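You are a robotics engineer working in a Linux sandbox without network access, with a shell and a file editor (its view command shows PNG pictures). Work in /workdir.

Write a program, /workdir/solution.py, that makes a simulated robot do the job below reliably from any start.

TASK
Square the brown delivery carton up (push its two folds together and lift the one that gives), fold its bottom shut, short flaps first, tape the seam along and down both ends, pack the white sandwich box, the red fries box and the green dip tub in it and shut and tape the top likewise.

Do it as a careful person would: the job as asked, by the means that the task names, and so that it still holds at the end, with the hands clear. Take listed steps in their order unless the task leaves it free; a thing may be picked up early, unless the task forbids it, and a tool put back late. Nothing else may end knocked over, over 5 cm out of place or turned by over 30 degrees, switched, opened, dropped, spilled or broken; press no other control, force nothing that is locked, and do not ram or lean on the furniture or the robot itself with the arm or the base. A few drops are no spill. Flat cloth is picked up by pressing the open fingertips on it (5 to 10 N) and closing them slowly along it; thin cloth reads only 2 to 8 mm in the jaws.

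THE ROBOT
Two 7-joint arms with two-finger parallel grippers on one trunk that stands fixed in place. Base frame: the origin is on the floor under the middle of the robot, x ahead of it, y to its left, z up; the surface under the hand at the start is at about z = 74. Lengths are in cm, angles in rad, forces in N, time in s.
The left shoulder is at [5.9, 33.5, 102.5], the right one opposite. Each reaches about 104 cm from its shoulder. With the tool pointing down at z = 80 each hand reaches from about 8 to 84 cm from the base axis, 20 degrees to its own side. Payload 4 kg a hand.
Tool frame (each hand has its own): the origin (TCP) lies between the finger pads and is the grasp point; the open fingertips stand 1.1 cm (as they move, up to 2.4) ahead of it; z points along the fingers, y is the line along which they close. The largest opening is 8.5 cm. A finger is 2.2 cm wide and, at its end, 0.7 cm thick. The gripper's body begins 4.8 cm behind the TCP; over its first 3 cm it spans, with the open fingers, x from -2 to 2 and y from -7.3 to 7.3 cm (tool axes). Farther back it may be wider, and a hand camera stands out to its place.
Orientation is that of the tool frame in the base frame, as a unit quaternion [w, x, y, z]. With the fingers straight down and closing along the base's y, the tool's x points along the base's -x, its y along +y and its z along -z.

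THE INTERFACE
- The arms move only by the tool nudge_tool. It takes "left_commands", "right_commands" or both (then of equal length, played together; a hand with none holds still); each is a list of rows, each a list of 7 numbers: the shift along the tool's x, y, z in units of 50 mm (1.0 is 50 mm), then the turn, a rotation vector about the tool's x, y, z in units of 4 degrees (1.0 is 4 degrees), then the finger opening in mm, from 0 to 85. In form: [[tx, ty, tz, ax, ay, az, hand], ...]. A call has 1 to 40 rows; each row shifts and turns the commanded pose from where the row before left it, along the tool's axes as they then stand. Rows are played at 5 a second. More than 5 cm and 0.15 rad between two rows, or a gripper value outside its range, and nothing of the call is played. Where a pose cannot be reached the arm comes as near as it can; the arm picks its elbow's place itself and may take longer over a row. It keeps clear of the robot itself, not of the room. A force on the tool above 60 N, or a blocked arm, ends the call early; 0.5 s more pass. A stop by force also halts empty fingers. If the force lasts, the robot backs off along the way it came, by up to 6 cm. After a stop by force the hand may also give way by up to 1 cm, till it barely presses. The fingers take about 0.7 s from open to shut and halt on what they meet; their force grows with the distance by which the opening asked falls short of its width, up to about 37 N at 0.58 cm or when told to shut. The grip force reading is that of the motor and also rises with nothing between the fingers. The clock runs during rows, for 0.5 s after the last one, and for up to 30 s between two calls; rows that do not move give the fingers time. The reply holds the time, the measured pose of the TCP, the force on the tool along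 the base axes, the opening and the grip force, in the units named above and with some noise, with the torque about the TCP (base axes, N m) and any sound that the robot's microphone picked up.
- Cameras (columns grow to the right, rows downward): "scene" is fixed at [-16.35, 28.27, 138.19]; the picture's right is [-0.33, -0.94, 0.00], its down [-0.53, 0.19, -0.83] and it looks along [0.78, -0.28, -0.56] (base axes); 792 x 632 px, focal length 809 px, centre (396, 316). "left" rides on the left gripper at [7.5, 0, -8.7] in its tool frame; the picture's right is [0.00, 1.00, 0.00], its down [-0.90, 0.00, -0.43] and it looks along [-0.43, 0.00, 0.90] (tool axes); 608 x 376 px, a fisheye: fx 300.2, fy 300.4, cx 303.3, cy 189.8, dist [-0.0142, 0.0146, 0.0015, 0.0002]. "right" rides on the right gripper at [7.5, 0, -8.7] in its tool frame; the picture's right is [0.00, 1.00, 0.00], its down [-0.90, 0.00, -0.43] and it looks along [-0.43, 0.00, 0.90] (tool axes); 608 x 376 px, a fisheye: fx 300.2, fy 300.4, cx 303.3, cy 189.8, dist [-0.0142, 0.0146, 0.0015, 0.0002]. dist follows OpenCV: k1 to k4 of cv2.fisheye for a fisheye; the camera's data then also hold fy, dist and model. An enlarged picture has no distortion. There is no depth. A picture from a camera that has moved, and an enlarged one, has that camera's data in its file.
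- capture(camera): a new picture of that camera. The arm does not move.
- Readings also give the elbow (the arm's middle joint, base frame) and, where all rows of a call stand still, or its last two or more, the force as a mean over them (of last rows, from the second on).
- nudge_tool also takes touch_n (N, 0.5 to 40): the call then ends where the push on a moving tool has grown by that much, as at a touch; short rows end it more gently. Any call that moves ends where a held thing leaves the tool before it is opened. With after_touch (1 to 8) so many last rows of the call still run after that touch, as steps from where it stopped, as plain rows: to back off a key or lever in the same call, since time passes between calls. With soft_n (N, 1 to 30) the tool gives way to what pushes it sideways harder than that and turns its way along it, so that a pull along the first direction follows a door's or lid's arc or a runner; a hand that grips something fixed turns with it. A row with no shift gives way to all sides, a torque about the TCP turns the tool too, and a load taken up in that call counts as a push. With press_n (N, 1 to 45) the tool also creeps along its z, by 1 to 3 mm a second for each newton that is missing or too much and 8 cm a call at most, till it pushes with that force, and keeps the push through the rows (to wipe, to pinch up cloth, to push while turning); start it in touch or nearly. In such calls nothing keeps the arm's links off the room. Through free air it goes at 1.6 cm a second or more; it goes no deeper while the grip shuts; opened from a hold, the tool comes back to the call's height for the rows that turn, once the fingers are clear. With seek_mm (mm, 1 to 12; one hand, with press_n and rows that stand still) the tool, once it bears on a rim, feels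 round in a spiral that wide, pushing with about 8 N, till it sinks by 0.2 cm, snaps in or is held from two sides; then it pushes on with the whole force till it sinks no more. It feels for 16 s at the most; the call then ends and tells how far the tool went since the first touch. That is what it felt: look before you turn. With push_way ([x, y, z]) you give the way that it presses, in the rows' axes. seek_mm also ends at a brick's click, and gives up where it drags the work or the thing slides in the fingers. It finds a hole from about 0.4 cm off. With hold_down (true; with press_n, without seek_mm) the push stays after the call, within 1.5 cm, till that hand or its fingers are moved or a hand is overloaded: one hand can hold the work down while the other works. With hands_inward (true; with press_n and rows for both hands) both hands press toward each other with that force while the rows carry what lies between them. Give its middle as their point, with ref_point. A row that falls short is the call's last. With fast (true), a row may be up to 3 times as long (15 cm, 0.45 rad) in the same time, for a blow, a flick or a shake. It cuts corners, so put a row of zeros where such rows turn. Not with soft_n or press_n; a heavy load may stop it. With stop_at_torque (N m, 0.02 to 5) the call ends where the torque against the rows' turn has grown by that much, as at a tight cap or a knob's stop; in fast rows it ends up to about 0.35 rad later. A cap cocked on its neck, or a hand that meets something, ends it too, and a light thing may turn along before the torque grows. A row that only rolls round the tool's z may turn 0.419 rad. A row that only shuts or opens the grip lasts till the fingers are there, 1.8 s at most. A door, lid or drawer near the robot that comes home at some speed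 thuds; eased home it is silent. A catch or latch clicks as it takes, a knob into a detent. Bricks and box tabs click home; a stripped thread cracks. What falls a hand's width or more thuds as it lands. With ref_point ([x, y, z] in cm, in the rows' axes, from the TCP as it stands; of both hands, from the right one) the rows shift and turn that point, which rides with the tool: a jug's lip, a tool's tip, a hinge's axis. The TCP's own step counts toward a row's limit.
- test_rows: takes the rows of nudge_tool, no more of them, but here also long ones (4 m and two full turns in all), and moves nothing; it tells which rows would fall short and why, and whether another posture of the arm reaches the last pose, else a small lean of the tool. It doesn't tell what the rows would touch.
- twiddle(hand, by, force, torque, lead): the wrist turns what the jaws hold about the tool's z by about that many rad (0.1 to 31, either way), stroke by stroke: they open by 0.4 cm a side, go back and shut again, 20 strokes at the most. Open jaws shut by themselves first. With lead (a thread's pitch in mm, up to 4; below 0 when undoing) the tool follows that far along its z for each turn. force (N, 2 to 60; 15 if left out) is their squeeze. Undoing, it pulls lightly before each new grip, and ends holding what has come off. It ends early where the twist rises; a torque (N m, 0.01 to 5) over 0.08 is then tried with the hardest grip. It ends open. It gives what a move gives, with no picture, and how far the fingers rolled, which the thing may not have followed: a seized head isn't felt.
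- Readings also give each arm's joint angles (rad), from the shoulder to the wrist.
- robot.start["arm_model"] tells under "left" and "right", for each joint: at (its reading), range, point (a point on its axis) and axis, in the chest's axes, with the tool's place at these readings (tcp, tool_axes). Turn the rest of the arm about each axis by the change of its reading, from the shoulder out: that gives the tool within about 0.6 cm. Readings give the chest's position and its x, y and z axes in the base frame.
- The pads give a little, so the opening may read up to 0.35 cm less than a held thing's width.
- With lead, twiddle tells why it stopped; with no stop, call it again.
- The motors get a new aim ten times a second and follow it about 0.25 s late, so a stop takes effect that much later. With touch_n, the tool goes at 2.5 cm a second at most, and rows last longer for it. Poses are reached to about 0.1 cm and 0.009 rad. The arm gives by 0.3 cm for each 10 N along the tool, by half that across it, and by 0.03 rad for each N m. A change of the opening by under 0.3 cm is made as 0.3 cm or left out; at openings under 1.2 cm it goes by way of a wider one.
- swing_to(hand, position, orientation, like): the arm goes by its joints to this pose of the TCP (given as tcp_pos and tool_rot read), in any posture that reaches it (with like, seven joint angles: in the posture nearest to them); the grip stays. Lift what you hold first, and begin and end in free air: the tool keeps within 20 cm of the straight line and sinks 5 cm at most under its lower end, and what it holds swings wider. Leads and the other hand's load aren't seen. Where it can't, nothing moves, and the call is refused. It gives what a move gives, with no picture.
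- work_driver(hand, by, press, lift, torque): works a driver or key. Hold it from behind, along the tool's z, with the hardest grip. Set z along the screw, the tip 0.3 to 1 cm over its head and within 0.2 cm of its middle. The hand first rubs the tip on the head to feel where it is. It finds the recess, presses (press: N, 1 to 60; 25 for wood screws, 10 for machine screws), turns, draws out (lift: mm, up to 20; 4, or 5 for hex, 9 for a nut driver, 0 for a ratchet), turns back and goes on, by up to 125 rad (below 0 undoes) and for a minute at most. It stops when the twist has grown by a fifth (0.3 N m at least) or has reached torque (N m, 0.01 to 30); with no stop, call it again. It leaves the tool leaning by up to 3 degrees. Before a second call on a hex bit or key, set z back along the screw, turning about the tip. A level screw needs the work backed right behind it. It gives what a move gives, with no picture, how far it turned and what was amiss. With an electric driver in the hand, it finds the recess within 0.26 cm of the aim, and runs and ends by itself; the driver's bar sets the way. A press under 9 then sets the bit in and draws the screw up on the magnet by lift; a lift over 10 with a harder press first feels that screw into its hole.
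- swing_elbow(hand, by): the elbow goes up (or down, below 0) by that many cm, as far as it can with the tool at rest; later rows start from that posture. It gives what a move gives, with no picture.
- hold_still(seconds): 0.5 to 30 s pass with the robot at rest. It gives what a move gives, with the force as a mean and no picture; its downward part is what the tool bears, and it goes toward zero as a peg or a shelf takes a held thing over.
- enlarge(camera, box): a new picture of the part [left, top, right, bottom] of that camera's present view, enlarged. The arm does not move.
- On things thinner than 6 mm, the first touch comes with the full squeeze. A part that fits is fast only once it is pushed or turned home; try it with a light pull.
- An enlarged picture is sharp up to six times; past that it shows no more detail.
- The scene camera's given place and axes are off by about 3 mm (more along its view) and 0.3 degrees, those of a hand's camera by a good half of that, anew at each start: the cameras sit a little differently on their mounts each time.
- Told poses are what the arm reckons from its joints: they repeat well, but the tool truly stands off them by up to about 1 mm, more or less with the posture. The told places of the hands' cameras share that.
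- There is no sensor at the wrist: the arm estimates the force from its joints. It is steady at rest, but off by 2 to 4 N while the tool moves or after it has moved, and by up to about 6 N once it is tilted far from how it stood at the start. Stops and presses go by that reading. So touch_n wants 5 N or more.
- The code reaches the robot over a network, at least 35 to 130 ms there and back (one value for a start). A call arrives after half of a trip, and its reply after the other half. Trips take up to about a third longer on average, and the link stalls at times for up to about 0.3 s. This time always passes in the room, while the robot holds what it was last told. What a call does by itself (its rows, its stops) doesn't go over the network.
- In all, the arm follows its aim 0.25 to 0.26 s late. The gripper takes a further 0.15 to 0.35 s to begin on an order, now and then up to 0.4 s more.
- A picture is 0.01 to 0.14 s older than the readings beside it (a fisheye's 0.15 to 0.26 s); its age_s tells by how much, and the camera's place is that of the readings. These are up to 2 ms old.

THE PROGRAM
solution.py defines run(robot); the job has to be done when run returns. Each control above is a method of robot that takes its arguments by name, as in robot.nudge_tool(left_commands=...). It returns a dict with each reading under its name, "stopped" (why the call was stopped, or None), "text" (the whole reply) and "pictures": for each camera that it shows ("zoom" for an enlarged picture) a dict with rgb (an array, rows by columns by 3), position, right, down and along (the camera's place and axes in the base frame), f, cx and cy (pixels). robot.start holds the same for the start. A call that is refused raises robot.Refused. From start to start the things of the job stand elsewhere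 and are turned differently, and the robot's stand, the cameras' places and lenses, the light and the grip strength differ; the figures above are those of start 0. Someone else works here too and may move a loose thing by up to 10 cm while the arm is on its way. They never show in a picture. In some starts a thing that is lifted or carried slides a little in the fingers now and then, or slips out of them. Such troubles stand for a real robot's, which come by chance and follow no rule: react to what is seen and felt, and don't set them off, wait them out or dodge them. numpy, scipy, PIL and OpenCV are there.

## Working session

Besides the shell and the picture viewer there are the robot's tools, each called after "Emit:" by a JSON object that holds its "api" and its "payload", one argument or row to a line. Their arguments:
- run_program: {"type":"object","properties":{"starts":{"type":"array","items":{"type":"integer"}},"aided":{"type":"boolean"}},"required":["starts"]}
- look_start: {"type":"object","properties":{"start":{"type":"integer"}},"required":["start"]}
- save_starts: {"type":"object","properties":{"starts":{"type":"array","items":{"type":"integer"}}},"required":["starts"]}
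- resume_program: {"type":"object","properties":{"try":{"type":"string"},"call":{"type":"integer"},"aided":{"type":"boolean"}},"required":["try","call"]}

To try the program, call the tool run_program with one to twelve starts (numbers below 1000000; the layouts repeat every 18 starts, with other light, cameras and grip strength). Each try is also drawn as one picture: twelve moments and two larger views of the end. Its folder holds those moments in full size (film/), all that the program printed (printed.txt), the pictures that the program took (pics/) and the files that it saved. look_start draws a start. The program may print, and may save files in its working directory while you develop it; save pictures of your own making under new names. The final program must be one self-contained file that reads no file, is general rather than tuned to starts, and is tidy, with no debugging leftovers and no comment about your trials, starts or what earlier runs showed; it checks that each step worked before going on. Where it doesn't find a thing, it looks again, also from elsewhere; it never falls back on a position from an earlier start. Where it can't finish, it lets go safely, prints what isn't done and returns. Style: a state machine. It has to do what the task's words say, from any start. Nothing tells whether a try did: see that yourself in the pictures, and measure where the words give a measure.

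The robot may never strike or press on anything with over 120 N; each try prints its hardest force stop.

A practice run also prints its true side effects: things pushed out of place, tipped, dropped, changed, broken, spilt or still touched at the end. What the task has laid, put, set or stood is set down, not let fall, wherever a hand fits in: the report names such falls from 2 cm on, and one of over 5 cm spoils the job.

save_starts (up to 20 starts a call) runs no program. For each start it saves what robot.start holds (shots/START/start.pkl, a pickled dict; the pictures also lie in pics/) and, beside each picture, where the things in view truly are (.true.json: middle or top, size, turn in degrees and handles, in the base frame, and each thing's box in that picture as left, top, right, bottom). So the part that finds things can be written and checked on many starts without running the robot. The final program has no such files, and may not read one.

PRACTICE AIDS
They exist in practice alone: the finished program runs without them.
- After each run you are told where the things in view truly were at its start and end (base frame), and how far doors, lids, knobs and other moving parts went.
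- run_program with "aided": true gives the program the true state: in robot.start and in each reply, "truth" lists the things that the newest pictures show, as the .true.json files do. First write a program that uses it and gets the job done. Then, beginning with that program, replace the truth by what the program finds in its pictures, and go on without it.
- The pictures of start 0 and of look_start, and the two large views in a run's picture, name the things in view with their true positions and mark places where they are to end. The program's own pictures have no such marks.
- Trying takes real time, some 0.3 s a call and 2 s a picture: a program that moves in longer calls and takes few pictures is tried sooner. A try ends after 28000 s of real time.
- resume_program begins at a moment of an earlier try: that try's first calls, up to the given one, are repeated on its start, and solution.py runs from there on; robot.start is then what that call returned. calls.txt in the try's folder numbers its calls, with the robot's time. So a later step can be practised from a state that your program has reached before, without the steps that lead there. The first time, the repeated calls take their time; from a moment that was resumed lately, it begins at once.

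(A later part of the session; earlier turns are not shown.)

Emit:
{"api": "run_program", "payload": {
  "starts": [324,325,326,327,328,329,330,331,332,333,334,335]
}}

```text
start 324: the program ran to its end; ended at 853 s after 422 calls; force stops 0; side effects: none; picture: runs/058_start324/film.png
truly, at the start (base frame, cm): brown delivery carton middle [59.9, -4.3, 74.2], turned -61.0 degrees; white sandwich box middle [51.8, 20.3, 77.3], turned -159.0 degrees; brown delivery carton inside top [56.0, -6.5, 82.8], turned -61.0 degrees; red fries box middle [48.7, 29.3, 77.2], turned -164.0 degrees; green dip tub middle [45.8, 37.8, 77.1], turned -161.0 degrees; black order board middle [48.9, 28.8, 74.6], turned -161.0 degrees; brown delivery carton left bottom flap middle [50.3, -5.7, 74.9], turned to 0.0 degrees (shut 90.0, open 0.0); brown delivery carton front bottom flap middle [51.7, -8.9, 74.2], turned to 0.0 degrees (shut 90.0, open 0.0); brown delivery carton left wall middle [58.2, -1.3, 74.9], turned to 2.0 degrees (shut 90.0, open 0.0); brown delivery carton back bottom flap middle [60.0, -23.8, 75.2], turned to 0.0 degrees (shut 90.0, open 0.0); brown delivery carton left top flap middle [66.0, 3.1, 74.9], turned to 0.0 degrees (shut 90.0, open 0.0); brown delivery carton back wall middle [68.2, -19.2, 75.2], turned to 178.0 degrees (shut 90.0, open 0.0); brown delivery carton front top flap middle [68.1, 0.2, 74.2], turned to 0.0 degrees (shut 90.0, open 0.0); brown delivery carton back top flap middle [76.4, -14.6, 75.2], turned to 0.0 degrees (shut 90.0, open 0.0)
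truly, at the end (base frame, cm): brown delivery carton middle [73.5, -7.1, 79.2], turned -64.0 degrees; black order board middle [48.9, 28.8, 74.6], turned -161.0 degrees
truly, parts that move: brown delivery carton left bottom flap turns from 90 (shut) to 0 (open) degrees: 0 at the start, 0 to 128.2 on the way, 89.7 at the end; brown delivery carton front bottom flap turns from 90 (shut) to 0 (open) degrees: 0 at the start, 0 to 90.3 on the way, 90 at the end; brown delivery carton left wall turns from 90 (shut) to 0 (open) degrees: 2 at the start, 2 to 135 on the way, 89.8 at the end; brown delivery carton back bottom flap turns from 90 (shut) to 0 (open) degrees: 0 at the start, -0.2 to 90.3 on the way, 90 at the end; brown delivery carton left top flap turns from 90 (shut) to 0 (open) degrees: 0 at the start, 0 to 117.3 on the way, 90 at the end; brown delivery carton back wall turns from 90 (shut) to 0 (open) degrees: 178 at the start, 45 to 178 on the way, 90.2 at the end; brown delivery carton front top flap turns from 90 (shut) to 0 (open) degrees: 0 at the start, -1.2 to 90.3 on the way, 90.3 at the end; brown delivery carton back top flap turns from 90 (shut) to 0 (open) degrees: 0 at the start, -0.3 to 90.3 on the way, 90 at the end
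The carton is packed and taped.

start 325: the program ran to its end; ended at 975 s after 460 calls; force stops 0; side effects: none; picture: runs/058_start325/film.png
truly, at the start (base frame, cm): white sandwich box middle [80.8, 1.9, 77.3], turned 180.0 degrees; brown delivery carton inside top [58.5, -19.4, 82.8], turned -99.0 degrees; red fries box middle [81.2, 11.3, 77.2], turned 175.0 degrees; green dip tub middle [81.6, 20.3, 77.1], turned 178.0 degrees; brown delivery carton back bottom flap middle [50.9, -35.4, 75.2], turned to 0.0 degrees (shut 90.0, open 0.0); brown delivery carton right bottom flap middle [50.8, -38.9, 74.5], turned to -0.0 degrees (shut 90.0, open 0.0); brown delivery carton front bottom flap middle [53.6, -18.6, 74.2], turned to 0.0 degrees (shut 90.0, open 0.0); brown delivery carton left bottom flap middle [54.6, -15.2, 74.9], turned to 0.0 degrees (shut 90.0, open 0.0); brown delivery carton back wall middle [60.2, -36.9, 75.2], turned to 178.0 degrees (shut 90.0, open 0.0); brown delivery carton right wall middle [59.7, -40.4, 74.5], turned to 2.0 degrees (shut 90.0, open 0.0); brown delivery carton left wall middle [63.4, -16.6, 74.9], turned to 2.0 degrees (shut 90.0, open 0.0); brown delivery carton back top flap middle [69.5, -38.4, 75.2], turned to 0.0 degrees (shut 90.0, open 0.0); brown delivery carton right top flap middle [68.5, -41.8, 74.5], turned to -0.0 degrees (shut 90.0, open 0.0); brown delivery carton front top flap middle [72.2, -21.6, 74.2], turned to 0.0 degrees (shut 90.0, open 0.0); brown delivery carton left top flap middle [72.3, -18.1, 74.9], turned to 0.0 degrees (shut 90.0, open 0.0)
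truly, at the end (base frame, cm): brown delivery carton middle [70.6, -20.0, 79.2], turned -68.0 degrees; brown delivery carton back wall middle [54.5, -26.6, 79.2], turned to 90.1 degrees (shut 90.0, open 0.0); brown delivery carton back top flap middle [58.5, -25.0, 84.3], turned to 90.1 degrees (shut 90.0, open 0.0); brown delivery carton right top flap middle [65.5, -30.6, 83.9], turned to 90.0 degrees (shut 90.0, open 0.0)
truly, parts that move: brown delivery carton back bottom flap turns from 90 (shut) to 0 (open) degrees: 0 at the start, -0.1 to 90.3 on the way, 90 at the end; brown delivery carton right bottom flap turns from 90 (shut) to 0 (open) degrees: -0 at the start, -0 to 127.1 on the way, 89.7 at the end; brown delivery carton front bottom flap turns from 90 (shut) to 0 (open) degrees: 0 at the start, 0 to 90.3 on the way, 90 at the end; brown delivery carton left bottom flap turns from 90 (shut) to 0 (open) degrees: 0 at the start, 0 to 131.2 on the way, 89.7 at the end; brown delivery carton back wall turns from 90 (shut) to 0 (open) degrees: 178 at the start, 45 to 178 on the way, 90.1 at the end; brown delivery carton right wall turns from 90 (shut) to 0 (open) degrees: 2 at the start, 2 to 135 on the way, 89.9 at the end; brown delivery carton left wall turns from 90 (shut) to 0 (open) degrees: 2 at the start, 2 to 135 on the way, 89.9 at the end; brown delivery carton back top flap turns from 90 (shut) to 0 (open) degrees: 0 at the start, -0.4 to 90.3 on the way, 90.1 at the end
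The carton is packed and taped.

start 326: the program ran to its end; ended at 931 s after 439 calls; force stops 0; side effects: none; picture: runs/058_start326/film.png
truly, at the start (base frame, cm): brown delivery carton middle [62.6, -1.9, 74.2], turned -48.0 degrees; white sandwich box middle [60.5, 31.4, 77.3], turned -74.0 degrees; brown delivery carton inside top [59.3, -4.9, 82.8], turned -48.0 degrees; red fries box middle [51.3, 29.0, 77.2], turned -79.0 degrees; green dip tub middle [42.6, 26.7, 77.1], turned -76.0 degrees; black order board middle [51.8, 29.1, 74.6], turned -76.0 degrees; brown delivery carton left bottom flap middle [53.5, -5.2, 74.9], turned to 0.0 degrees (shut 90.0, open 0.0); brown delivery carton front bottom flap middle [55.6, -8.1, 74.2], turned to 0.0 degrees (shut 90.0, open 0.0); brown delivery carton left wall middle [60.3, 0.7, 74.9], turned to 2.0 degrees (shut 90.0, open 0.0); brown delivery carton left top flap middle [67.0, 6.7, 74.9], turned to 0.0 degrees (shut 90.0, open 0.0); brown delivery carton back bottom flap middle [66.8, -20.8, 75.2], turned to 0.0 degrees (shut 90.0, open 0.0); brown delivery carton front top flap middle [69.6, 4.3, 74.2], turned to 0.0 degrees (shut 90.0, open 0.0); brown delivery carton right bottom flap middle [69.5, -23.2, 74.5], turned to -0.0 degrees (shut 90.0, open 0.0); brown delivery carton back wall middle [73.9, -14.6, 75.2], turned to 178.0 degrees (shut 90.0, open 0.0)
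truly, at the end (base frame, cm): brown delivery carton middle [76.7, -8.0, 79.2], turned -61.0 degrees; black order board middle [51.8, 29.1, 74.6], turned -76.0 degrees; roller grill leaflet middle [48.4, 85.1, 87.3], turned -45.0 degrees
truly, parts that move: brown delivery carton left bottom flap turns from 90 (shut) to 0 (open) degrees: 0 at the start, 0 to 130.5 on the way, 89.7 at the end; brown delivery carton front bottom flap turns from 90 (shut) to 0 (open) degrees: 0 at the start, 0 to 90.3 on the way, 90 at the end; brown delivery carton left wall turns from 90 (shut) to 0 (open) degrees: 2 at the start, 2 to 135 on the way, 89.8 at the end; brown delivery carton left top flap turns from 90 (shut) to 0 (open) degrees: 0 at the start, 0 to 117.1 on the way, 90 at the end; brown delivery carton back bottom flap turns from 90 (shut) to 0 (open) degrees: 0 at the start, -0.1 to 90.3 on the way, 90 at the end; brown delivery carton front top flap turns from 90 (shut) to 0 (open) degrees: 0 at the start, -1 to 90.3 on the way, 90.3 at the end; brown delivery carton right bottom flap turns from 90 (shut) to 0 (open) degrees: -0 at the start, -0 to 127.7 on the way, 89.7 at the end; brown delivery carton back wall turns from 90 (shut) to 0 (open) degrees: 178 at the start, 45 to 178 on the way, 90.2 at the end
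The carton is packed and taped.

start 327: the program ran to its end; ended at 984 s after 467 calls; force stops 0; side effects: none; picture: runs/058_start327/film.png
truly, at the start (base frame, cm): brown delivery carton middle [60.7, 1.3, 74.2], turned -44.0 degrees; white sandwich box middle [46.4, 18.7, 77.3], turned -130.0 degrees; brown delivery carton inside top [57.6, -1.9, 82.8], turned -44.0 degrees; red fries box middle [39.4, 25.1, 77.2], turned -135.0 degrees; green dip tub middle [32.7, 31.1, 77.1], turned -132.0 degrees; brown delivery carton front bottom flap middle [54.2, -5.4, 74.2], turned to 0.0 degrees (shut 90.0, open 0.0); brown delivery carton back bottom flap middle [66.3, -17.3, 75.2], turned to 0.0 degrees (shut 90.0, open 0.0); brown delivery carton left bottom flap middle [51.9, -2.7, 74.9], turned to 0.0 degrees (shut 90.0, open 0.0); black order board middle [39.7, 24.7, 74.6], turned -132.0 degrees; brown delivery carton right bottom flap middle [69.1, -19.5, 74.5], turned to -0.0 degrees (shut 90.0, open 0.0); brown delivery carton back wall middle [72.9, -10.6, 75.2], turned to 178.0 degrees (shut 90.0, open 0.0); brown delivery carton left wall middle [58.2, 3.8, 74.9], turned to 2.0 degrees (shut 90.0, open 0.0); brown delivery carton right wall middle [75.4, -13.0, 74.5], turned to 2.0 degrees (shut 90.0, open 0.0); brown delivery carton left top flap middle [64.5, 10.2, 74.9], turned to 0.0 degrees (shut 90.0, open 0.0); brown delivery carton front top flap middle [67.3, 8.0, 74.2], turned to 0.0 degrees (shut 90.0, open 0.0); brown delivery carton back top flap middle [79.4, -3.9, 75.2], turned to 0.0 degrees (shut 90.0, open 0.0)
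truly, at the end (base frame, cm): brown delivery carton middle [73.6, -11.0, 79.2], turned -65.0 degrees; black order board middle [39.7, 24.7, 74.6], turned -132.0 degrees; roller grill leaflet middle [41.3, 85.1, 87.3], turned -45.0 degrees
truly, parts that move: brown delivery carton front bottom flap turns from 90 (shut) to 0 (open) degrees: 0 at the start, 0 to 90.3 on the way, 90 at the end; brown delivery carton back bottom flap turns from 90 (shut) to 0 (open) degrees: 0 at the start, -0.1 to 90.3 on the way, 90 at the end; brown delivery carton left bottom flap turns from 90 (shut) to 0 (open) degrees: 0 at the start, 0 to 130.1 on the way, 89.7 at the end; brown delivery carton right bottom flap turns from 90 (shut) to 0 (open) degrees: -0 at the start, -0 to 127.9 on the way, 89.7 at the end; brown delivery carton back wall turns from 90 (shut) to 0 (open) degrees: 178 at the start, 45 to 178 on the way, 90.2 at the end; brown delivery carton left wall turns from 90 (shut) to 0 (open) degrees: 2 at the start, 2 to 135 on the way, 89.8 at the end; brown delivery carton right wall turns from 90 (shut) to 0 (open) degrees: 2 at the start, 2 to 129.1 on the way, 89.8 at the end; brown delivery carton left top flap turns from 90 (shut) to 0 (open) degrees: 0 at the start, 0 to 118.2 on the way, 90 at the end
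The carton is packed and taped.

start 328: the program ran to its end; ended at 876 s after 420 calls; force stops 0; side effects: none; picture: runs/058_start328/film.png
truly, at the start (base frame, cm): brown delivery carton middle [60.8, -13.4, 74.2], turned -45.0 degrees; white sandwich box middle [53.7, 12.1, 77.3], turned -58.0 degrees; brown delivery carton inside top [57.7, -16.6, 82.8], turned -45.0 degrees; red fries box middle [45.5, 7.3, 77.2], turned -63.0 degrees; green dip tub middle [37.7, 2.8, 77.1], turned -60.0 degrees; brown delivery carton left bottom flap middle [52.0, -17.3, 74.9], turned to 0.0 degrees (shut 90.0, open 0.0); brown delivery carton front bottom flap middle [54.2, -20.1, 74.2], turned to 0.0 degrees (shut 90.0, open 0.0); black order board middle [45.9, 7.6, 74.6], turned -60.0 degrees; brown delivery carton left wall middle [58.3, -11.0, 74.9], turned to 2.0 degrees (shut 90.0, open 0.0); brown delivery carton back bottom flap middle [66.2, -32.1, 75.2], turned to 0.0 degrees (shut 90.0, open 0.0); brown delivery carton right bottom flap middle [68.9, -34.3, 74.5], turned to -0.0 degrees (shut 90.0, open 0.0); brown delivery carton back wall middle [72.8, -25.5, 75.2], turned to 178.0 degrees (shut 90.0, open 0.0); brown delivery carton left top flap middle [64.7, -4.6, 74.9], turned to 0.0 degrees (shut 90.0, open 0.0); brown delivery carton front top flap middle [67.4, -6.8, 74.2], turned to 0.0 degrees (shut 90.0, open 0.0); brown delivery carton right wall middle [75.3, -28.0, 74.5], turned to 2.0 degrees (shut 90.0, open 0.0); brown delivery carton back top flap middle [79.5, -18.8, 75.2], turned to 0.0 degrees (shut 90.0, open 0.0)
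truly, at the end (base frame, cm): brown delivery carton middle [71.6, -16.3, 79.2], turned -64.0 degrees; roller grill leaflet middle [41.3, 78.0, 87.3], turned -45.0 degrees; brown delivery carton back wall middle [56.1, -24.1, 79.2], turned to 90.3 degrees (shut 90.0, open 0.0); brown delivery carton back top flap middle [60.0, -22.2, 84.3], turned to 90.0 degrees (shut 90.0, open 0.0)
truly, parts that move: brown delivery carton left bottom flap turns from 90 (shut) to 0 (open) degrees: 0 at the start, 0 to 126 on the way, 89.7 at the end; brown delivery carton front bottom flap turns from 90 (shut) to 0 (open) degrees: 0 at the start, 0 to 90.3 on the way, 90 at the end; brown delivery carton left wall turns from 90 (shut) to 0 (open) degrees: 2 at the start, 2 to 135 on the way, 89.7 at the end; brown delivery carton back bottom flap turns from 90 (shut) to 0 (open) degrees: 0 at the start, 0 to 90.3 on the way, 90 at the end; brown delivery carton right bottom flap turns from 90 (shut) to 0 (open) degrees: -0 at the start, -0 to 130.4 on the way, 89.7 at the end; brown delivery carton back wall turns from 90 (shut) to 0 (open) degrees: 178 at the start, 45 to 178 on the way, 90.3 at the end; brown delivery carton left top flap turns from 90 (shut) to 0 (open) degrees: 0 at the start, 0 to 117.9 on the way, 90 at the end; brown delivery carton front top flap turns from 90 (shut) to 0 (open) degrees: 0 at the start, 0 to 90.3 on the way, 90.3 at the end
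The carton is packed and taped.

start 329: the program ran to its end; ended at 890 s after 420 calls; force stops 0; side effects: none; picture: runs/058_start329/film.png
truly, at the start (base frame, cm): brown delivery carton middle [60.3, -16.5, 74.2], turned -33.0 degrees; white sandwich box middle [47.6, 7.3, 77.3], turned -112.0 degrees; brown delivery carton inside top [57.9, -20.3, 82.8], turned -33.0 degrees; red fries box middle [38.9, 11.1, 77.2], turned -117.0 degrees; green dip tub middle [30.7, 14.7, 77.1], turned -114.0 degrees; brown delivery carton left bottom flap middle [52.5, -22.2, 74.9], turned to 0.0 degrees (shut 90.0, open 0.0); brown delivery carton front bottom flap middle [55.3, -24.4, 74.2], turned to 0.0 degrees (shut 90.0, open 0.0); black order board middle [39.4, 10.9, 74.6], turned -114.0 degrees; brown delivery carton left wall middle [57.4, -14.6, 74.9], turned to 2.0 degrees (shut 90.0, open 0.0); brown delivery carton back bottom flap middle [69.5, -33.6, 75.2], turned to 0.0 degrees (shut 90.0, open 0.0); brown delivery carton left top flap middle [62.3, -7.1, 74.9], turned to 0.0 degrees (shut 90.0, open 0.0); brown delivery carton front top flap middle [65.4, -8.6, 74.2], turned to 0.0 degrees (shut 90.0, open 0.0); brown delivery carton back wall middle [74.6, -25.7, 75.2], turned to 178.0 degrees (shut 90.0, open 0.0); brown delivery carton right bottom flap middle [72.7, -35.2, 74.5], turned to -0.0 degrees (shut 90.0, open 0.0); brown delivery carton right wall middle [77.6, -27.6, 74.5], turned to 2.0 degrees (shut 90.0, open 0.0)
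truly, at the end (base frame, cm): brown delivery carton middle [71.1, -16.1, 79.2], turned -65.0 degrees; roller grill leaflet middle [41.3, 78.0, 87.3], turned -45.0 degrees; brown delivery carton back wall middle [55.4, -23.4, 79.2], turned to 90.1 degrees (shut 90.0, open 0.0); brown delivery carton back top flap middle [59.3, -21.6, 84.3], turned to 90.0 degrees (shut 90.0, open 0.0)
truly, parts that move: brown delivery carton left bottom flap turns from 90 (shut) to 0 (open) degrees: 0 at the start, 0 to 129 on the way, 89.7 at the end; brown delivery carton front bottom flap turns from 90 (shut) to 0 (open) degrees: 0 at the start, -0.1 to 90.3 on the way, 90 at the end; brown delivery carton left wall turns from 90 (shut) to 0 (open) degrees: 2 at the start, 2 to 135 on the way, 89.9 at the end; brown delivery carton back bottom flap turns from 90 (shut) to 0 (open) degrees: 0 at the start, 0 to 90.3 on the way, 90 at the end; brown delivery carton left top flap turns from 90 (shut) to 0 (open) degrees: 0 at the start, 0 to 117.5 on the way, 90 at the end; brown delivery carton front top flap turns from 90 (shut) to 0 (open) degrees: 0 at the start, -0.5 to 90.3 on the way, 90.3 at the end; brown delivery carton back wall turns from 90 (shut) to 0 (open) degrees: 178 at the start, 45 to 178 on the way, 90.1 at the end; brown delivery carton right bottom flap turns from 90 (shut) to 0 (open) degrees: -0 at the start, -0 to 126.5 on the way, 89.7 at the end
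The carton is packed and taped.

start 330: the program ran to its end; ended at 1045 s after 498 calls; force stops 0; side effects: none; picture: runs/058_start330/film.png
truly, at the start (base frame, cm): brown delivery carton middle [63.8, -10.7, 74.2], turned -53.0 degrees; white sandwich box middle [59.2, 18.8, 77.3], turned -51.0 degrees; brown delivery carton inside top [60.3, -13.4, 82.8], turned -53.0 degrees; red fries box middle [51.7, 13.0, 77.2], turned -56.0 degrees; green dip tub middle [44.5, 7.6, 77.1], turned -53.0 degrees; brown delivery carton left bottom flap middle [54.5, -13.2, 74.9], turned to 0.0 degrees (shut 90.0, open 0.0); brown delivery carton front bottom flap middle [56.3, -16.3, 74.2], turned to 0.0 degrees (shut 90.0, open 0.0); black order board middle [52.1, 13.4, 74.6], turned -53.0 degrees; brown delivery carton back bottom flap middle [66.4, -29.9, 75.2], turned to 0.0 degrees (shut 90.0, open 0.0); brown delivery carton left wall middle [61.8, -7.9, 74.9], turned to 2.0 degrees (shut 90.0, open 0.0); brown delivery carton right bottom flap middle [68.8, -32.5, 74.5], turned to -0.0 degrees (shut 90.0, open 0.0); brown delivery carton back wall middle [73.9, -24.4, 75.2], turned to 178.0 degrees (shut 90.0, open 0.0); brown delivery carton right wall middle [76.1, -27.2, 74.5], turned to 2.0 degrees (shut 90.0, open 0.0); brown delivery carton left top flap middle [69.0, -2.5, 74.9], turned to 0.0 degrees (shut 90.0, open 0.0); brown delivery carton front top flap middle [71.4, -5.1, 74.2], turned to 0.0 degrees (shut 90.0, open 0.0); brown delivery carton back top flap middle [81.5, -18.8, 75.2], turned to 0.0 degrees (shut 90.0, open 0.0)
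truly, at the end (base frame, cm): brown delivery carton middle [74.4, -14.9, 79.2], turned -61.0 degrees; roller grill leaflet middle [44.8, 81.6, 87.3], turned -45.0 degrees
truly, parts that move: brown delivery carton left bottom flap turns from 90 (shut) to 0 (open) degrees: 0 at the start, 0 to 128.3 on the way, 89.7 at the end; brown delivery carton front bottom flap turns from 90 (shut) to 0 (open) degrees: 0 at the start, 0 to 90.3 on the way, 90 at the end; brown delivery carton back bottom flap turns from 90 (shut) to 0 (open) degrees: 0 at the start, 0 to 90.3 on the way, 90 at the end; brown delivery carton left wall turns from 90 (shut) to 0 (open) degrees: 2 at the start, 2 to 135 on the way, 89.8 at the end; brown delivery carton right bottom flap turns from 90 (shut) to 0 (open) degrees: -0 at the start, -0 to 127.8 on the way, 89.7 at the end; brown delivery carton back wall turns from 90 (shut) to 0 (open) degrees: 178 at the start, 45 to 178 on the way, 90.2 at the end; brown delivery carton right wall turns from 90 (shut) to 0 (open) degrees: 2 at the start, 2 to 135 on the way, 89.8 at the end; brown delivery carton left top flap turns from 90 (shut) to 0 (open) degrees: 0 at the start, 0 to 117.4 on the way, 90 at the end
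put_in: the fries box slipped out of the fingers
put_in: the fries box slipped out of the fingers
put_in: the dip tub slipped out of the fingers
The carton is packed and taped.

start 331: the program ran to its end; ended at 681 s after 299 calls; force stops 0; side effects: none; picture: runs/058_start331/film.png
truly, at the start (base frame, cm): white sandwich box middle [87.9, 13.3, 77.3], turned -89.0 degrees; brown delivery carton inside top [56.4, -14.8, 82.8], turned -100.0 degrees; red fries box middle [78.4, 13.5, 77.2], turned -94.0 degrees; green dip tub middle [69.4, 13.7, 77.1], turned -91.0 degrees; brown delivery carton back bottom flap middle [48.6, -30.6, 75.2], turned to 0.0 degrees (shut 90.0, open 0.0); brown delivery carton right bottom flap middle [48.4, -34.2, 74.5], turned to -0.0 degrees (shut 90.0, open 0.0); brown delivery carton back wall middle [57.8, -32.3, 75.2], turned to 178.0 degrees (shut 90.0, open 0.0); brown delivery carton right wall middle [57.2, -35.8, 74.5], turned to 2.0 degrees (shut 90.0, open 0.0); brown delivery carton front bottom flap middle [51.5, -13.9, 74.2], turned to 0.0 degrees (shut 90.0, open 0.0); brown delivery carton left bottom flap middle [52.5, -10.5, 74.9], turned to 0.0 degrees (shut 90.0, open 0.0); brown delivery carton back top flap middle [67.1, -33.9, 75.2], turned to 0.0 degrees (shut 90.0, open 0.0); brown delivery carton left wall middle [61.4, -12.1, 74.9], turned to 2.0 degrees (shut 90.0, open 0.0); brown delivery carton right top flap middle [66.1, -37.3, 74.5], turned to -0.0 degrees (shut 90.0, open 0.0); brown delivery carton front top flap middle [70.0, -17.2, 74.2], turned to 0.0 degrees (shut 90.0, open 0.0); brown delivery carton left top flap middle [70.3, -13.6, 74.9], turned to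 0.0 degrees (shut 90.0, open 0.0)
truly, at the end (base frame, cm): brown delivery carton middle [68.1, -20.6, 79.2], turned -67.0 degrees; white sandwich box middle [87.9, 13.3, 77.3], turned -89.0 degrees; red fries box middle [78.4, 13.5, 77.2], turned -94.0 degrees; green dip tub middle [69.4, 13.7, 77.1], turned -91.0 degrees; brown delivery carton right top flap middle [64.9, -35.1, 88.2], turned to 1.3 degrees (shut 90.0, open 0.0); brown delivery carton left top flap middle [55.3, -12.8, 88.2], turned to 0.0 degrees (shut 90.0, open 0.0); brown delivery carton right wall middle [64.9, -35.2, 79.2], turned to 89.8 degrees (shut 90.0, open 0.0); brown delivery carton left wall middle [55.3, -12.8, 79.2], turned to 89.8 degrees (shut 90.0, open 0.0); brown delivery carton back top flap middle [52.3, -27.4, 88.6], turned to 1.1 degrees (shut 90.0, open 0.0); brown delivery carton front top flap middle [68.1, -20.6, 88.6], turned to 0.0 degrees (shut 90.0, open 0.0); brown delivery carton right bottom flap middle [63.2, -31.2, 74.6], turned to 89.9 degrees (shut 90.0, open 0.0); brown delivery carton left bottom flap middle [57.1, -16.8, 74.6], turned to 89.8 degrees (shut 90.0, open 0.0); red tape gun middle [66.5, -64.1, 76.9], turned -13.0 degrees; brown delivery carton back wall middle [52.2, -27.4, 79.2], turned to 90.2 degrees (shut 90.0, open 0.0); brown delivery carton front bottom flap middle [64.2, -22.3, 74.2], turned to 90.1 degrees (shut 90.0, open 0.0); black order board middle [78.9, 13.5, 74.6], turned -91.0 degrees
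truly, parts that move: brown delivery carton back bottom flap turns from 90 (shut) to 0 (open) degrees: 0 at the start, -0.6 to 90.3 on the way, 90.1 at the end; brown delivery carton right bottom flap turns from 90 (shut) to 0 (open) degrees: -0 at the start, -0 to 130.3 on the way, 89.9 at the end; brown delivery carton back wall turns from 90 (shut) to 0 (open) degrees: 178 at the start, 45 to 178 on the way, 90.2 at the end; brown delivery carton right wall turns from 90 (shut) to 0 (open) degrees: 2 at the start, 2 to 135 on the way, 89.8 at the end; brown delivery carton front bottom flap turns from 90 (shut) to 0 (open) degrees: 0 at the start, 0 to 90.3 on the way, 90.1 at the end; brown delivery carton left bottom flap turns from 90 (shut) to 0 (open) degrees: 0 at the start, 0 to 128.3 on the way, 89.8 at the end; brown delivery carton back top flap turns from 90 (shut) to 0 (open) degrees: 0 at the start, -0.4 to 1.2 on the way, 1.1 at the end; brown delivery carton left wall turns from 90 (shut) to 0 (open) degrees: 2 at the start, 2 to 135 on the way, 89.8 at the end
return_gun: the tape gun slipped out of the fingers
make_way: the sandwich box lies where no hand gets at it
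make_way: the sandwich box lies where no hand gets at it
make_way: the sandwich box lies where no hand gets at it
make_way: the sandwich box lies where no hand gets at it
make_way: the sandwich box lies where no hand gets at it
Not done: packing it, taping its top

start 332: the program ran to its end; ended at 904 s after 423 calls; force stops 0; side effects: none; picture: runs/058_start332/film.png
truly, at the start (base frame, cm): brown delivery carton middle [60.6, -10.1, 74.2], turned -53.0 degrees; white sandwich box middle [52.6, 12.3, 77.3], turned -135.0 degrees; brown delivery carton inside top [57.0, -12.8, 82.8], turned -53.0 degrees; red fries box middle [46.1, 19.2, 77.2], turned -140.0 degrees; green dip tub middle [40.0, 25.8, 77.1], turned -137.0 degrees; black order board middle [46.5, 18.9, 74.6], turned -137.0 degrees; brown delivery carton front bottom flap middle [53.0, -15.7, 74.2], turned to 0.0 degrees (shut 90.0, open 0.0); brown delivery carton left bottom flap middle [51.2, -12.7, 74.9], turned to 0.0 degrees (shut 90.0, open 0.0); brown delivery carton back bottom flap middle [63.1, -29.4, 75.2], turned to 0.0 degrees (shut 90.0, open 0.0); brown delivery carton left wall middle [58.5, -7.3, 74.9], turned to 2.0 degrees (shut 90.0, open 0.0); brown delivery carton back wall middle [70.7, -23.8, 75.2], turned to 178.0 degrees (shut 90.0, open 0.0); brown delivery carton left top flap middle [65.7, -1.9, 74.9], turned to 0.0 degrees (shut 90.0, open 0.0); brown delivery carton front top flap middle [68.1, -4.5, 74.2], turned to 0.0 degrees (shut 90.0, open 0.0)
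truly, at the end (base frame, cm): brown delivery carton middle [72.6, -15.2, 79.2], turned -65.0 degrees; roller grill leaflet middle [41.3, 78.0, 87.3], turned -45.0 degrees; brown delivery carton back wall middle [56.8, -22.5, 79.2], turned to 90.2 degrees (shut 90.0, open 0.0)
truly, parts that move: brown delivery carton front bottom flap turns from 90 (shut) to 0 (open) degrees: 0 at the start, -0.1 to 90.3 on the way, 90 at the end; brown delivery carton left bottom flap turns from 90 (shut) to 0 (open) degrees: 0 at the start, 0 to 128.4 on the way, 89.7 at the end; brown delivery carton back bottom flap turns from 90 (shut) to 0 (open) degrees: 0 at the start, -0.2 to 90.3 on the way, 90 at the end; brown delivery carton left wall turns from 90 (shut) to 0 (open) degrees: 2 at the start, 2 to 135 on the way, 89.8 at the end; brown delivery carton back wall turns from 90 (shut) to 0 (open) degrees: 178 at the start, 45 to 178 on the way, 90.2 at the end; brown delivery carton left top flap turns from 90 (shut) to 0 (open) degrees: 0 at the start, 0 to 117.9 on the way, 90 at the end; brown delivery carton front top flap turns from 90 (shut) to 0 (open) degrees: 0 at the start, -0.7 to 90.3 on the way, 90.3 at the end; brown delivery carton back top flap turns from 90 (shut) to 0 (open) degrees: 0 at the start, -0.2 to 90.3 on the way, 90 at the end
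The carton is packed and taped.

start 333: the program ran to its end; ended at 1062 s after 513 calls; force stops 0; side effects: none; picture: runs/058_start333/film.png
truly, at the start (base frame, cm): brown delivery carton middle [67.9, -21.5, 74.2], turned -101.0 degrees; white sandwich box middle [75.4, 18.4, 77.3], turned 15.0 degrees; brown delivery carton inside top [63.5, -20.7, 82.8], turned -101.0 degrees; red fries box middle [77.5, 9.2, 77.2], turned 10.0 degrees; green dip tub middle [79.6, 0.4, 77.1], turned 13.0 degrees; brown delivery carton back bottom flap middle [55.5, -36.4, 75.2], turned to 0.0 degrees (shut 90.0, open 0.0); black order board middle [77.4, 9.7, 74.6], turned 13.0 degrees; brown delivery carton front bottom flap middle [58.7, -19.7, 74.2], turned to 0.0 degrees (shut 90.0, open 0.0); brown delivery carton left bottom flap middle [59.8, -16.4, 74.9], turned to 0.0 degrees (shut 90.0, open 0.0); brown delivery carton back wall middle [64.7, -38.2, 75.2], turned to 178.0 degrees (shut 90.0, open 0.0); brown delivery carton left wall middle [68.6, -18.1, 74.9], turned to 2.0 degrees (shut 90.0, open 0.0); brown delivery carton back top flap middle [73.9, -40.0, 75.2], turned to 0.0 degrees (shut 90.0, open 0.0)
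truly, at the end (base frame, cm): brown delivery carton middle [70.4, -19.8, 79.2], turned -67.0 degrees; brown delivery carton back wall middle [54.4, -26.7, 79.2], turned to 90.2 degrees (shut 90.0, open 0.0); brown delivery carton back top flap middle [58.4, -25.0, 84.3], turned to 90.1 degrees (shut 90.0, open 0.0); brown delivery carton right top flap middle [65.5, -30.5, 83.9], turned to 90.0 degrees (shut 90.0, open 0.0)
truly, parts that move: brown delivery carton back bottom flap turns from 90 (shut) to 0 (open) degrees: 0 at the start, -0.1 to 90.3 on the way, 90 at the end; brown delivery carton front bottom flap turns from 90 (shut) to 0 (open) degrees: 0 at the start, -0.1 to 90.3 on the way, 90 at the end; brown delivery carton left bottom flap turns from 90 (shut) to 0 (open) degrees: 0 at the start, 0 to 129.1 on the way, 89.7 at the end; brown delivery carton back wall turns from 90 (shut) to 0 (open) degrees: 178 at the start, 45 to 178 on the way, 90.2 at the end; brown delivery carton left wall turns from 90 (shut) to 0 (open) degrees: 2 at the start, 2 to 135 on the way, 89.8 at the end; brown delivery carton back top flap turns from 90 (shut) to 0 (open) degrees: 0 at the start, 0 to 90.3 on the way, 90.1 at the end; brown delivery carton left top flap turns from 90 (shut) to 0 (open) degrees: 0 at the start, 0 to 117.2 on the way, 90 at the end; brown delivery carton front top flap turns from 90 (shut) to 0 (open) degrees: 0 at the start, -0.3 to 90.3 on the way, 90.3 at the end
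tape: the tape gun slipped out of the fingers
pass_on: the fingers do not get down beside the sandwich box
put_in: the dip tub slipped out of the fingers
put_in: the dip tub slipped out of the fingers
put_in: the dip tub slipped out of the fingers
The carton is packed and taped.

start 334: the program ran to its end; ended at 876 s after 415 calls; force stops 0; side effects: none; picture: runs/058_start334/film.png
truly, at the start (base frame, cm): brown delivery carton middle [61.5, -12.9, 74.2], turned -55.0 degrees; white sandwich box middle [58.1, 19.7, 77.3], turned -103.0 degrees; brown delivery carton inside top [57.8, -15.5, 82.8], turned -55.0 degrees; red fries box middle [48.9, 22.1, 77.2], turned -108.0 degrees; green dip tub middle [40.2, 24.4, 77.1], turned -105.0 degrees; black order board middle [49.4, 22.0, 74.6], turned -105.0 degrees; brown delivery carton left bottom flap middle [52.1, -15.2, 74.9], turned to 0.0 degrees (shut 90.0, open 0.0); brown delivery carton front bottom flap middle [53.8, -18.3, 74.2], turned to 0.0 degrees (shut 90.0, open 0.0); brown delivery carton left wall middle [59.5, -10.1, 74.9], turned to 2.0 degrees (shut 90.0, open 0.0); brown delivery carton back bottom flap middle [63.5, -32.2, 75.2], turned to 0.0 degrees (shut 90.0, open 0.0); brown delivery carton left top flap middle [66.8, -4.9, 74.9], turned to 0.0 degrees (shut 90.0, open 0.0); brown delivery carton front top flap middle [69.2, -7.6, 74.2], turned to 0.0 degrees (shut 90.0, open 0.0); brown delivery carton back wall middle [71.2, -26.9, 75.2], turned to 178.0 degrees (shut 90.0, open 0.0); brown delivery carton back top flap middle [78.9, -21.5, 75.2], turned to 0.0 degrees (shut 90.0, open 0.0)
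truly, at the end (base frame, cm): brown delivery carton middle [71.5, -15.0, 79.2], turned -64.0 degrees; brown delivery carton back wall middle [55.9, -22.7, 79.2], turned to 90.1 degrees (shut 90.0, open 0.0); black order board middle [49.4, 22.0, 74.6], turned -105.0 degrees
truly, parts that move: brown delivery carton left bottom flap turns from 90 (shut) to 0 (open) degrees: 0 at the start, 0 to 129.4 on the way, 89.7 at the end; brown delivery carton front bottom flap turns from 90 (shut) to 0 (open) degrees: 0 at the start, 0 to 90.3 on the way, 90 at the end; brown delivery carton left wall turns from 90 (shut) to 0 (open) degrees: 2 at the start, 2 to 135 on the way, 89.9 at the end; brown delivery carton back bottom flap turns from 90 (shut) to 0 (open) degrees: 0 at the start, -0.1 to 90.3 on the way, 90 at the end; brown delivery carton left top flap turns from 90 (shut) to 0 (open) degrees: 0 at the start, 0 to 117.7 on the way, 90 at the end; brown delivery carton front top flap turns from 90 (shut) to 0 (open) degrees: 0 at the start, -0.5 to 90.3 on the way, 90.3 at the end; brown delivery carton back wall turns from 90 (shut) to 0 (open) degrees: 178 at the start, 45 to 178 on the way, 90.1 at the end; brown delivery carton back top flap turns from 90 (shut) to 0 (open) degrees: 0 at the start, -0.5 to 90.3 on the way, 89.9 at the end
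The carton is packed and taped.

start 335: the program ran to its end; ended at 431 s after 205 calls; force stops 0; side effects: order gun was pushed out of place; picture: runs/058_start335/film.png
truly, at the start (base frame, cm): brown delivery carton middle [64.5, -12.7, 74.2], turned -57.0 degrees; white sandwich box middle [45.7, 17.7, 77.3], turned 111.0 degrees; brown delivery carton inside top [60.7, -15.2, 82.8], turned -57.0 degrees; red fries box middle [54.7, 20.8, 77.2], turned 106.0 degrees; green dip tub middle [63.2, 23.7, 77.1], turned 109.0 degrees; brown delivery carton left bottom flap middle [55.0, -14.7, 74.9], turned to 0.0 degrees (shut 90.0, open 0.0); brown delivery carton front bottom flap middle [56.6, -17.9, 74.2], turned to 0.0 degrees (shut 90.0, open 0.0); brown delivery carton left wall middle [62.5, -9.8, 74.9], turned to 2.0 degrees (shut 90.0, open 0.0); brown delivery carton back bottom flap middle [66.0, -32.1, 75.2], turned to 0.0 degrees (shut 90.0, open 0.0); brown delivery carton right bottom flap middle [68.2, -34.8, 74.5], turned to -0.0 degrees (shut 90.0, open 0.0); brown delivery carton back wall middle [73.8, -26.9, 75.2], turned to 178.0 degrees (shut 90.0, open 0.0); brown delivery carton left top flap middle [70.0, -4.9, 74.9], turned to 0.0 degrees (shut 90.0, open 0.0); black order board middle [54.2, 20.6, 74.6], turned 109.0 degrees; brown delivery carton front top flap middle [72.3, -7.6, 74.2], turned to 0.0 degrees (shut 90.0, open 0.0); brown delivery carton right wall middle [75.7, -29.9, 74.5], turned to 2.0 degrees (shut 90.0, open 0.0); brown delivery carton back top flap middle [81.6, -21.8, 75.2], turned to 0.0 degrees (shut 90.0, open 0.0)
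truly, at the end (base frame, cm): brown delivery carton middle [68.5, -18.8, 74.2], turned -55.0 degrees; white sandwich box middle [45.7, 17.7, 77.3], turned 111.0 degrees; brown delivery carton inside top [64.8, -21.4, 82.8], turned -55.0 degrees; red fries box middle [54.7, 20.8, 77.2], turned 106.0 degrees; green dip tub middle [63.2, 23.7, 77.1], turned 109.0 degrees; brown delivery carton back bottom flap middle [70.5, -38.1, 75.1], turned to 0.4 degrees (shut 90.0, open 0.0); brown delivery carton right bottom flap middle [72.9, -40.8, 74.5], turned to -0.0 degrees (shut 90.0, open 0.0); brown delivery carton back wall middle [78.2, -32.7, 75.2], turned to 178.0 degrees (shut 90.0, open 0.0); brown delivery carton right wall middle [80.2, -35.6, 74.5], turned to 2.0 degrees (shut 90.0, open 0.0); black order board middle [54.2, 20.6, 74.6], turned 109.0 degrees; brown delivery carton front bottom flap middle [60.8, -24.2, 74.2], turned to 0.0 degrees (shut 90.0, open 0.0); brown delivery carton back top flap middle [85.9, -27.3, 75.1], turned to 0.2 degrees (shut 90.0, open 0.0); brown delivery carton left bottom flap middle [59.1, -21.1, 74.8], turned to 0.2 degrees (shut 90.0, open 0.0); brown delivery carton left wall middle [66.4, -15.9, 74.9], turned to 2.0 degrees (shut 90.0, open 0.0); brown delivery carton right top flap middle [87.6, -30.4, 74.5], turned to 0.1 degrees (shut 90.0, open 0.0); brown delivery carton left top flap middle [73.8, -10.8, 74.8], turned to 0.2 degrees (shut 90.0, open 0.0)
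truly, parts that move: brown delivery carton left bottom flap turns from 90 (shut) to 0 (open) degrees: 0 at the start, 0 to 0.2 on the way, 0.2 at the end; brown delivery carton front bottom flap turns from 90 (shut) to 0 (open) degrees: 0 at the start, -0.1 to 0 on the way, 0 at the end; brown delivery carton left wall turns from 90 (shut) to 0 (open) degrees: 2 at the start, 2 to 2.1 on the way, 2 at the end; brown delivery carton back bottom flap turns from 90 (shut) to 0 (open) degrees: 0 at the start, 0 to 0.4 on the way, 0.4 at the end; brown delivery carton right bottom flap turns from 90 (shut) to 0 (open) degrees: -0 at the start, -0.1 to -0 on the way, -0 at the end; brown delivery carton back wall turns from 90 (shut) to 0 (open) degrees: 178 at the start, 178 to 178 on the way, 178 at the end; brown delivery carton left top flap turns from 90 (shut) to 0 (open) degrees: 0 at the start, 0 to 0.2 on the way, 0.2 at the end; brown delivery carton front top flap turns from 90 (shut) to 0 (open) degrees: 0 at the start, 0 to 0 on the way, 0 at the end
check_square: the carton does not stay square
square: an arm was stopped: stopped in row 7 (right hand): the arm was blocked (hand on something outside); the commanded pose is now the measured one
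square: an arm was stopped: stopped in row 7 (right hand): the arm was blocked (hand on something outside); the commanded pose is now the measured one
check_square: the carton does not stay square
square: an arm was stopped: stopped in row 7 (right hand): the arm was blocked; the commanded pose is now the measured one
check_square: the carton does not stay square
check_square: the carton does not stay square
check_square: the carton does not stay square
Not done: squaring the carton, taping its bottom, packing it, taping its top
```

```bash
cd /workdir && cat runs/058_start335/printed.txt && echo ---- && cat runs/058_start331/printed.txt && echo ---- && cat runs/058_start335/calls.txt | head -80
```

```text
check_square: the carton does not stay square
square: an arm was stopped: stopped in row 7 (right hand): the arm was blocked (hand on something outside); the commanded pose is now the measured one
square: an arm was stopped: stopped in row 7 (right hand): the arm was blocked (hand on something outside); the commanded pose is now the measured one
check_square: the carton does not stay square
square: an arm was stopped: stopped in row 7 (right hand): the arm was blocked; the commanded pose is now the measured one
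check_square: the carton does not stay square
check_square: the carton does not stay square
check_square: the carton does not stay square
Not done: squaring the carton, taping its bottom, packing it, taping its top
----
return_gun: the tape gun slipped out of the fingers
make_way: the sandwich box lies where no hand gets at it
make_way: the sandwich box lies where no hand gets at it
make_way: the sandwich box lies where no hand gets at it
make_way: the sandwich box lies where no hand gets at it
make_way: the sandwich box lies where no hand gets at it
Not done: packing it, taping its top
----
1 0.1 s capture
2 0.4 s capture
3 0.6 s capture
4 11.3 s nudge_tool
5 16.1 s swing_to
6 22.4 s swing_to
7 24.6 s nudge_tool
8 24.7 s capture
9 24.9 s capture
10 25.1 s capture
11 26.8 s nudge_tool
12 28.2 s nudge_tool
13 30.2 s nudge_tool
14 32.6 s nudge_tool
15 34.2 s nudge_tool
16 35.6 s nudge_tool
17 37.0 s nudge_tool
18 40.9 s nudge_tool
19 43.7 s nudge_tool
20 45.5 s nudge_tool
21 47.5 s nudge_tool
22 58.1 s hold_still
23 62.5 s nudge_tool
24 66.6 s nudge_tool
25 66.7 s capture
26 67.0 s capture
27 67.2 s capture
28 69.9 s nudge_tool
29 71.7 s nudge_tool
30 73.1 s nudge_tool
31 74.9 s nudge_tool
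32 75.9 s nudge_tool
33 76.0 s capture
34 76.3 s capture
35 76.5 s capture
36 84.3 s nudge_tool
37 88.6 s swing_to
38 92.6 s swing_to
39 94.8 s nudge_tool
40 94.9 s capture
41 95.2 s capture
42 95.5 s capture
43 97.5 s nudge_tool
44 99.6 s nudge_tool
45 102.1 s nudge_tool
46 103.9 s nudge_tool
47 106.5 s nudge_tool
48 109.1 s nudge_tool
49 111.0 s nudge_tool
50 113.2 s nudge_tool
51 113.2 s capture
52 113.6 s capture
53 113.8 s capture
54 119.0 s nudge_tool
55 119.1 s capture
56 119.4 s capture
57 119.6 s capture
58 121.3 s nudge_tool
59 122.7 s nudge_tool
60 125.2 s nudge_tool
61 127.2 s nudge_tool
62 129.1 s nudge_tool
63 131.3 s nudge_tool
64 133.1 s nudge_tool
65 135.3 s nudge_tool
66 135.4 s capture
67 135.7 s capture
68 135.9 s capture
69 141.1 s nudge_tool
70 141.2 s capture
71 141.4 s capture
72 141.6 s capture
73 143.4 s nudge_tool
74 144.8 s nudge_tool
75 146.8 s nudge_tool
76 149.2 s nudge_tool
77 150.8 s nudge_tool
78 152.2 s nudge_tool
79 153.6 s nudge_tool
80 157.4 s nudge_tool
```

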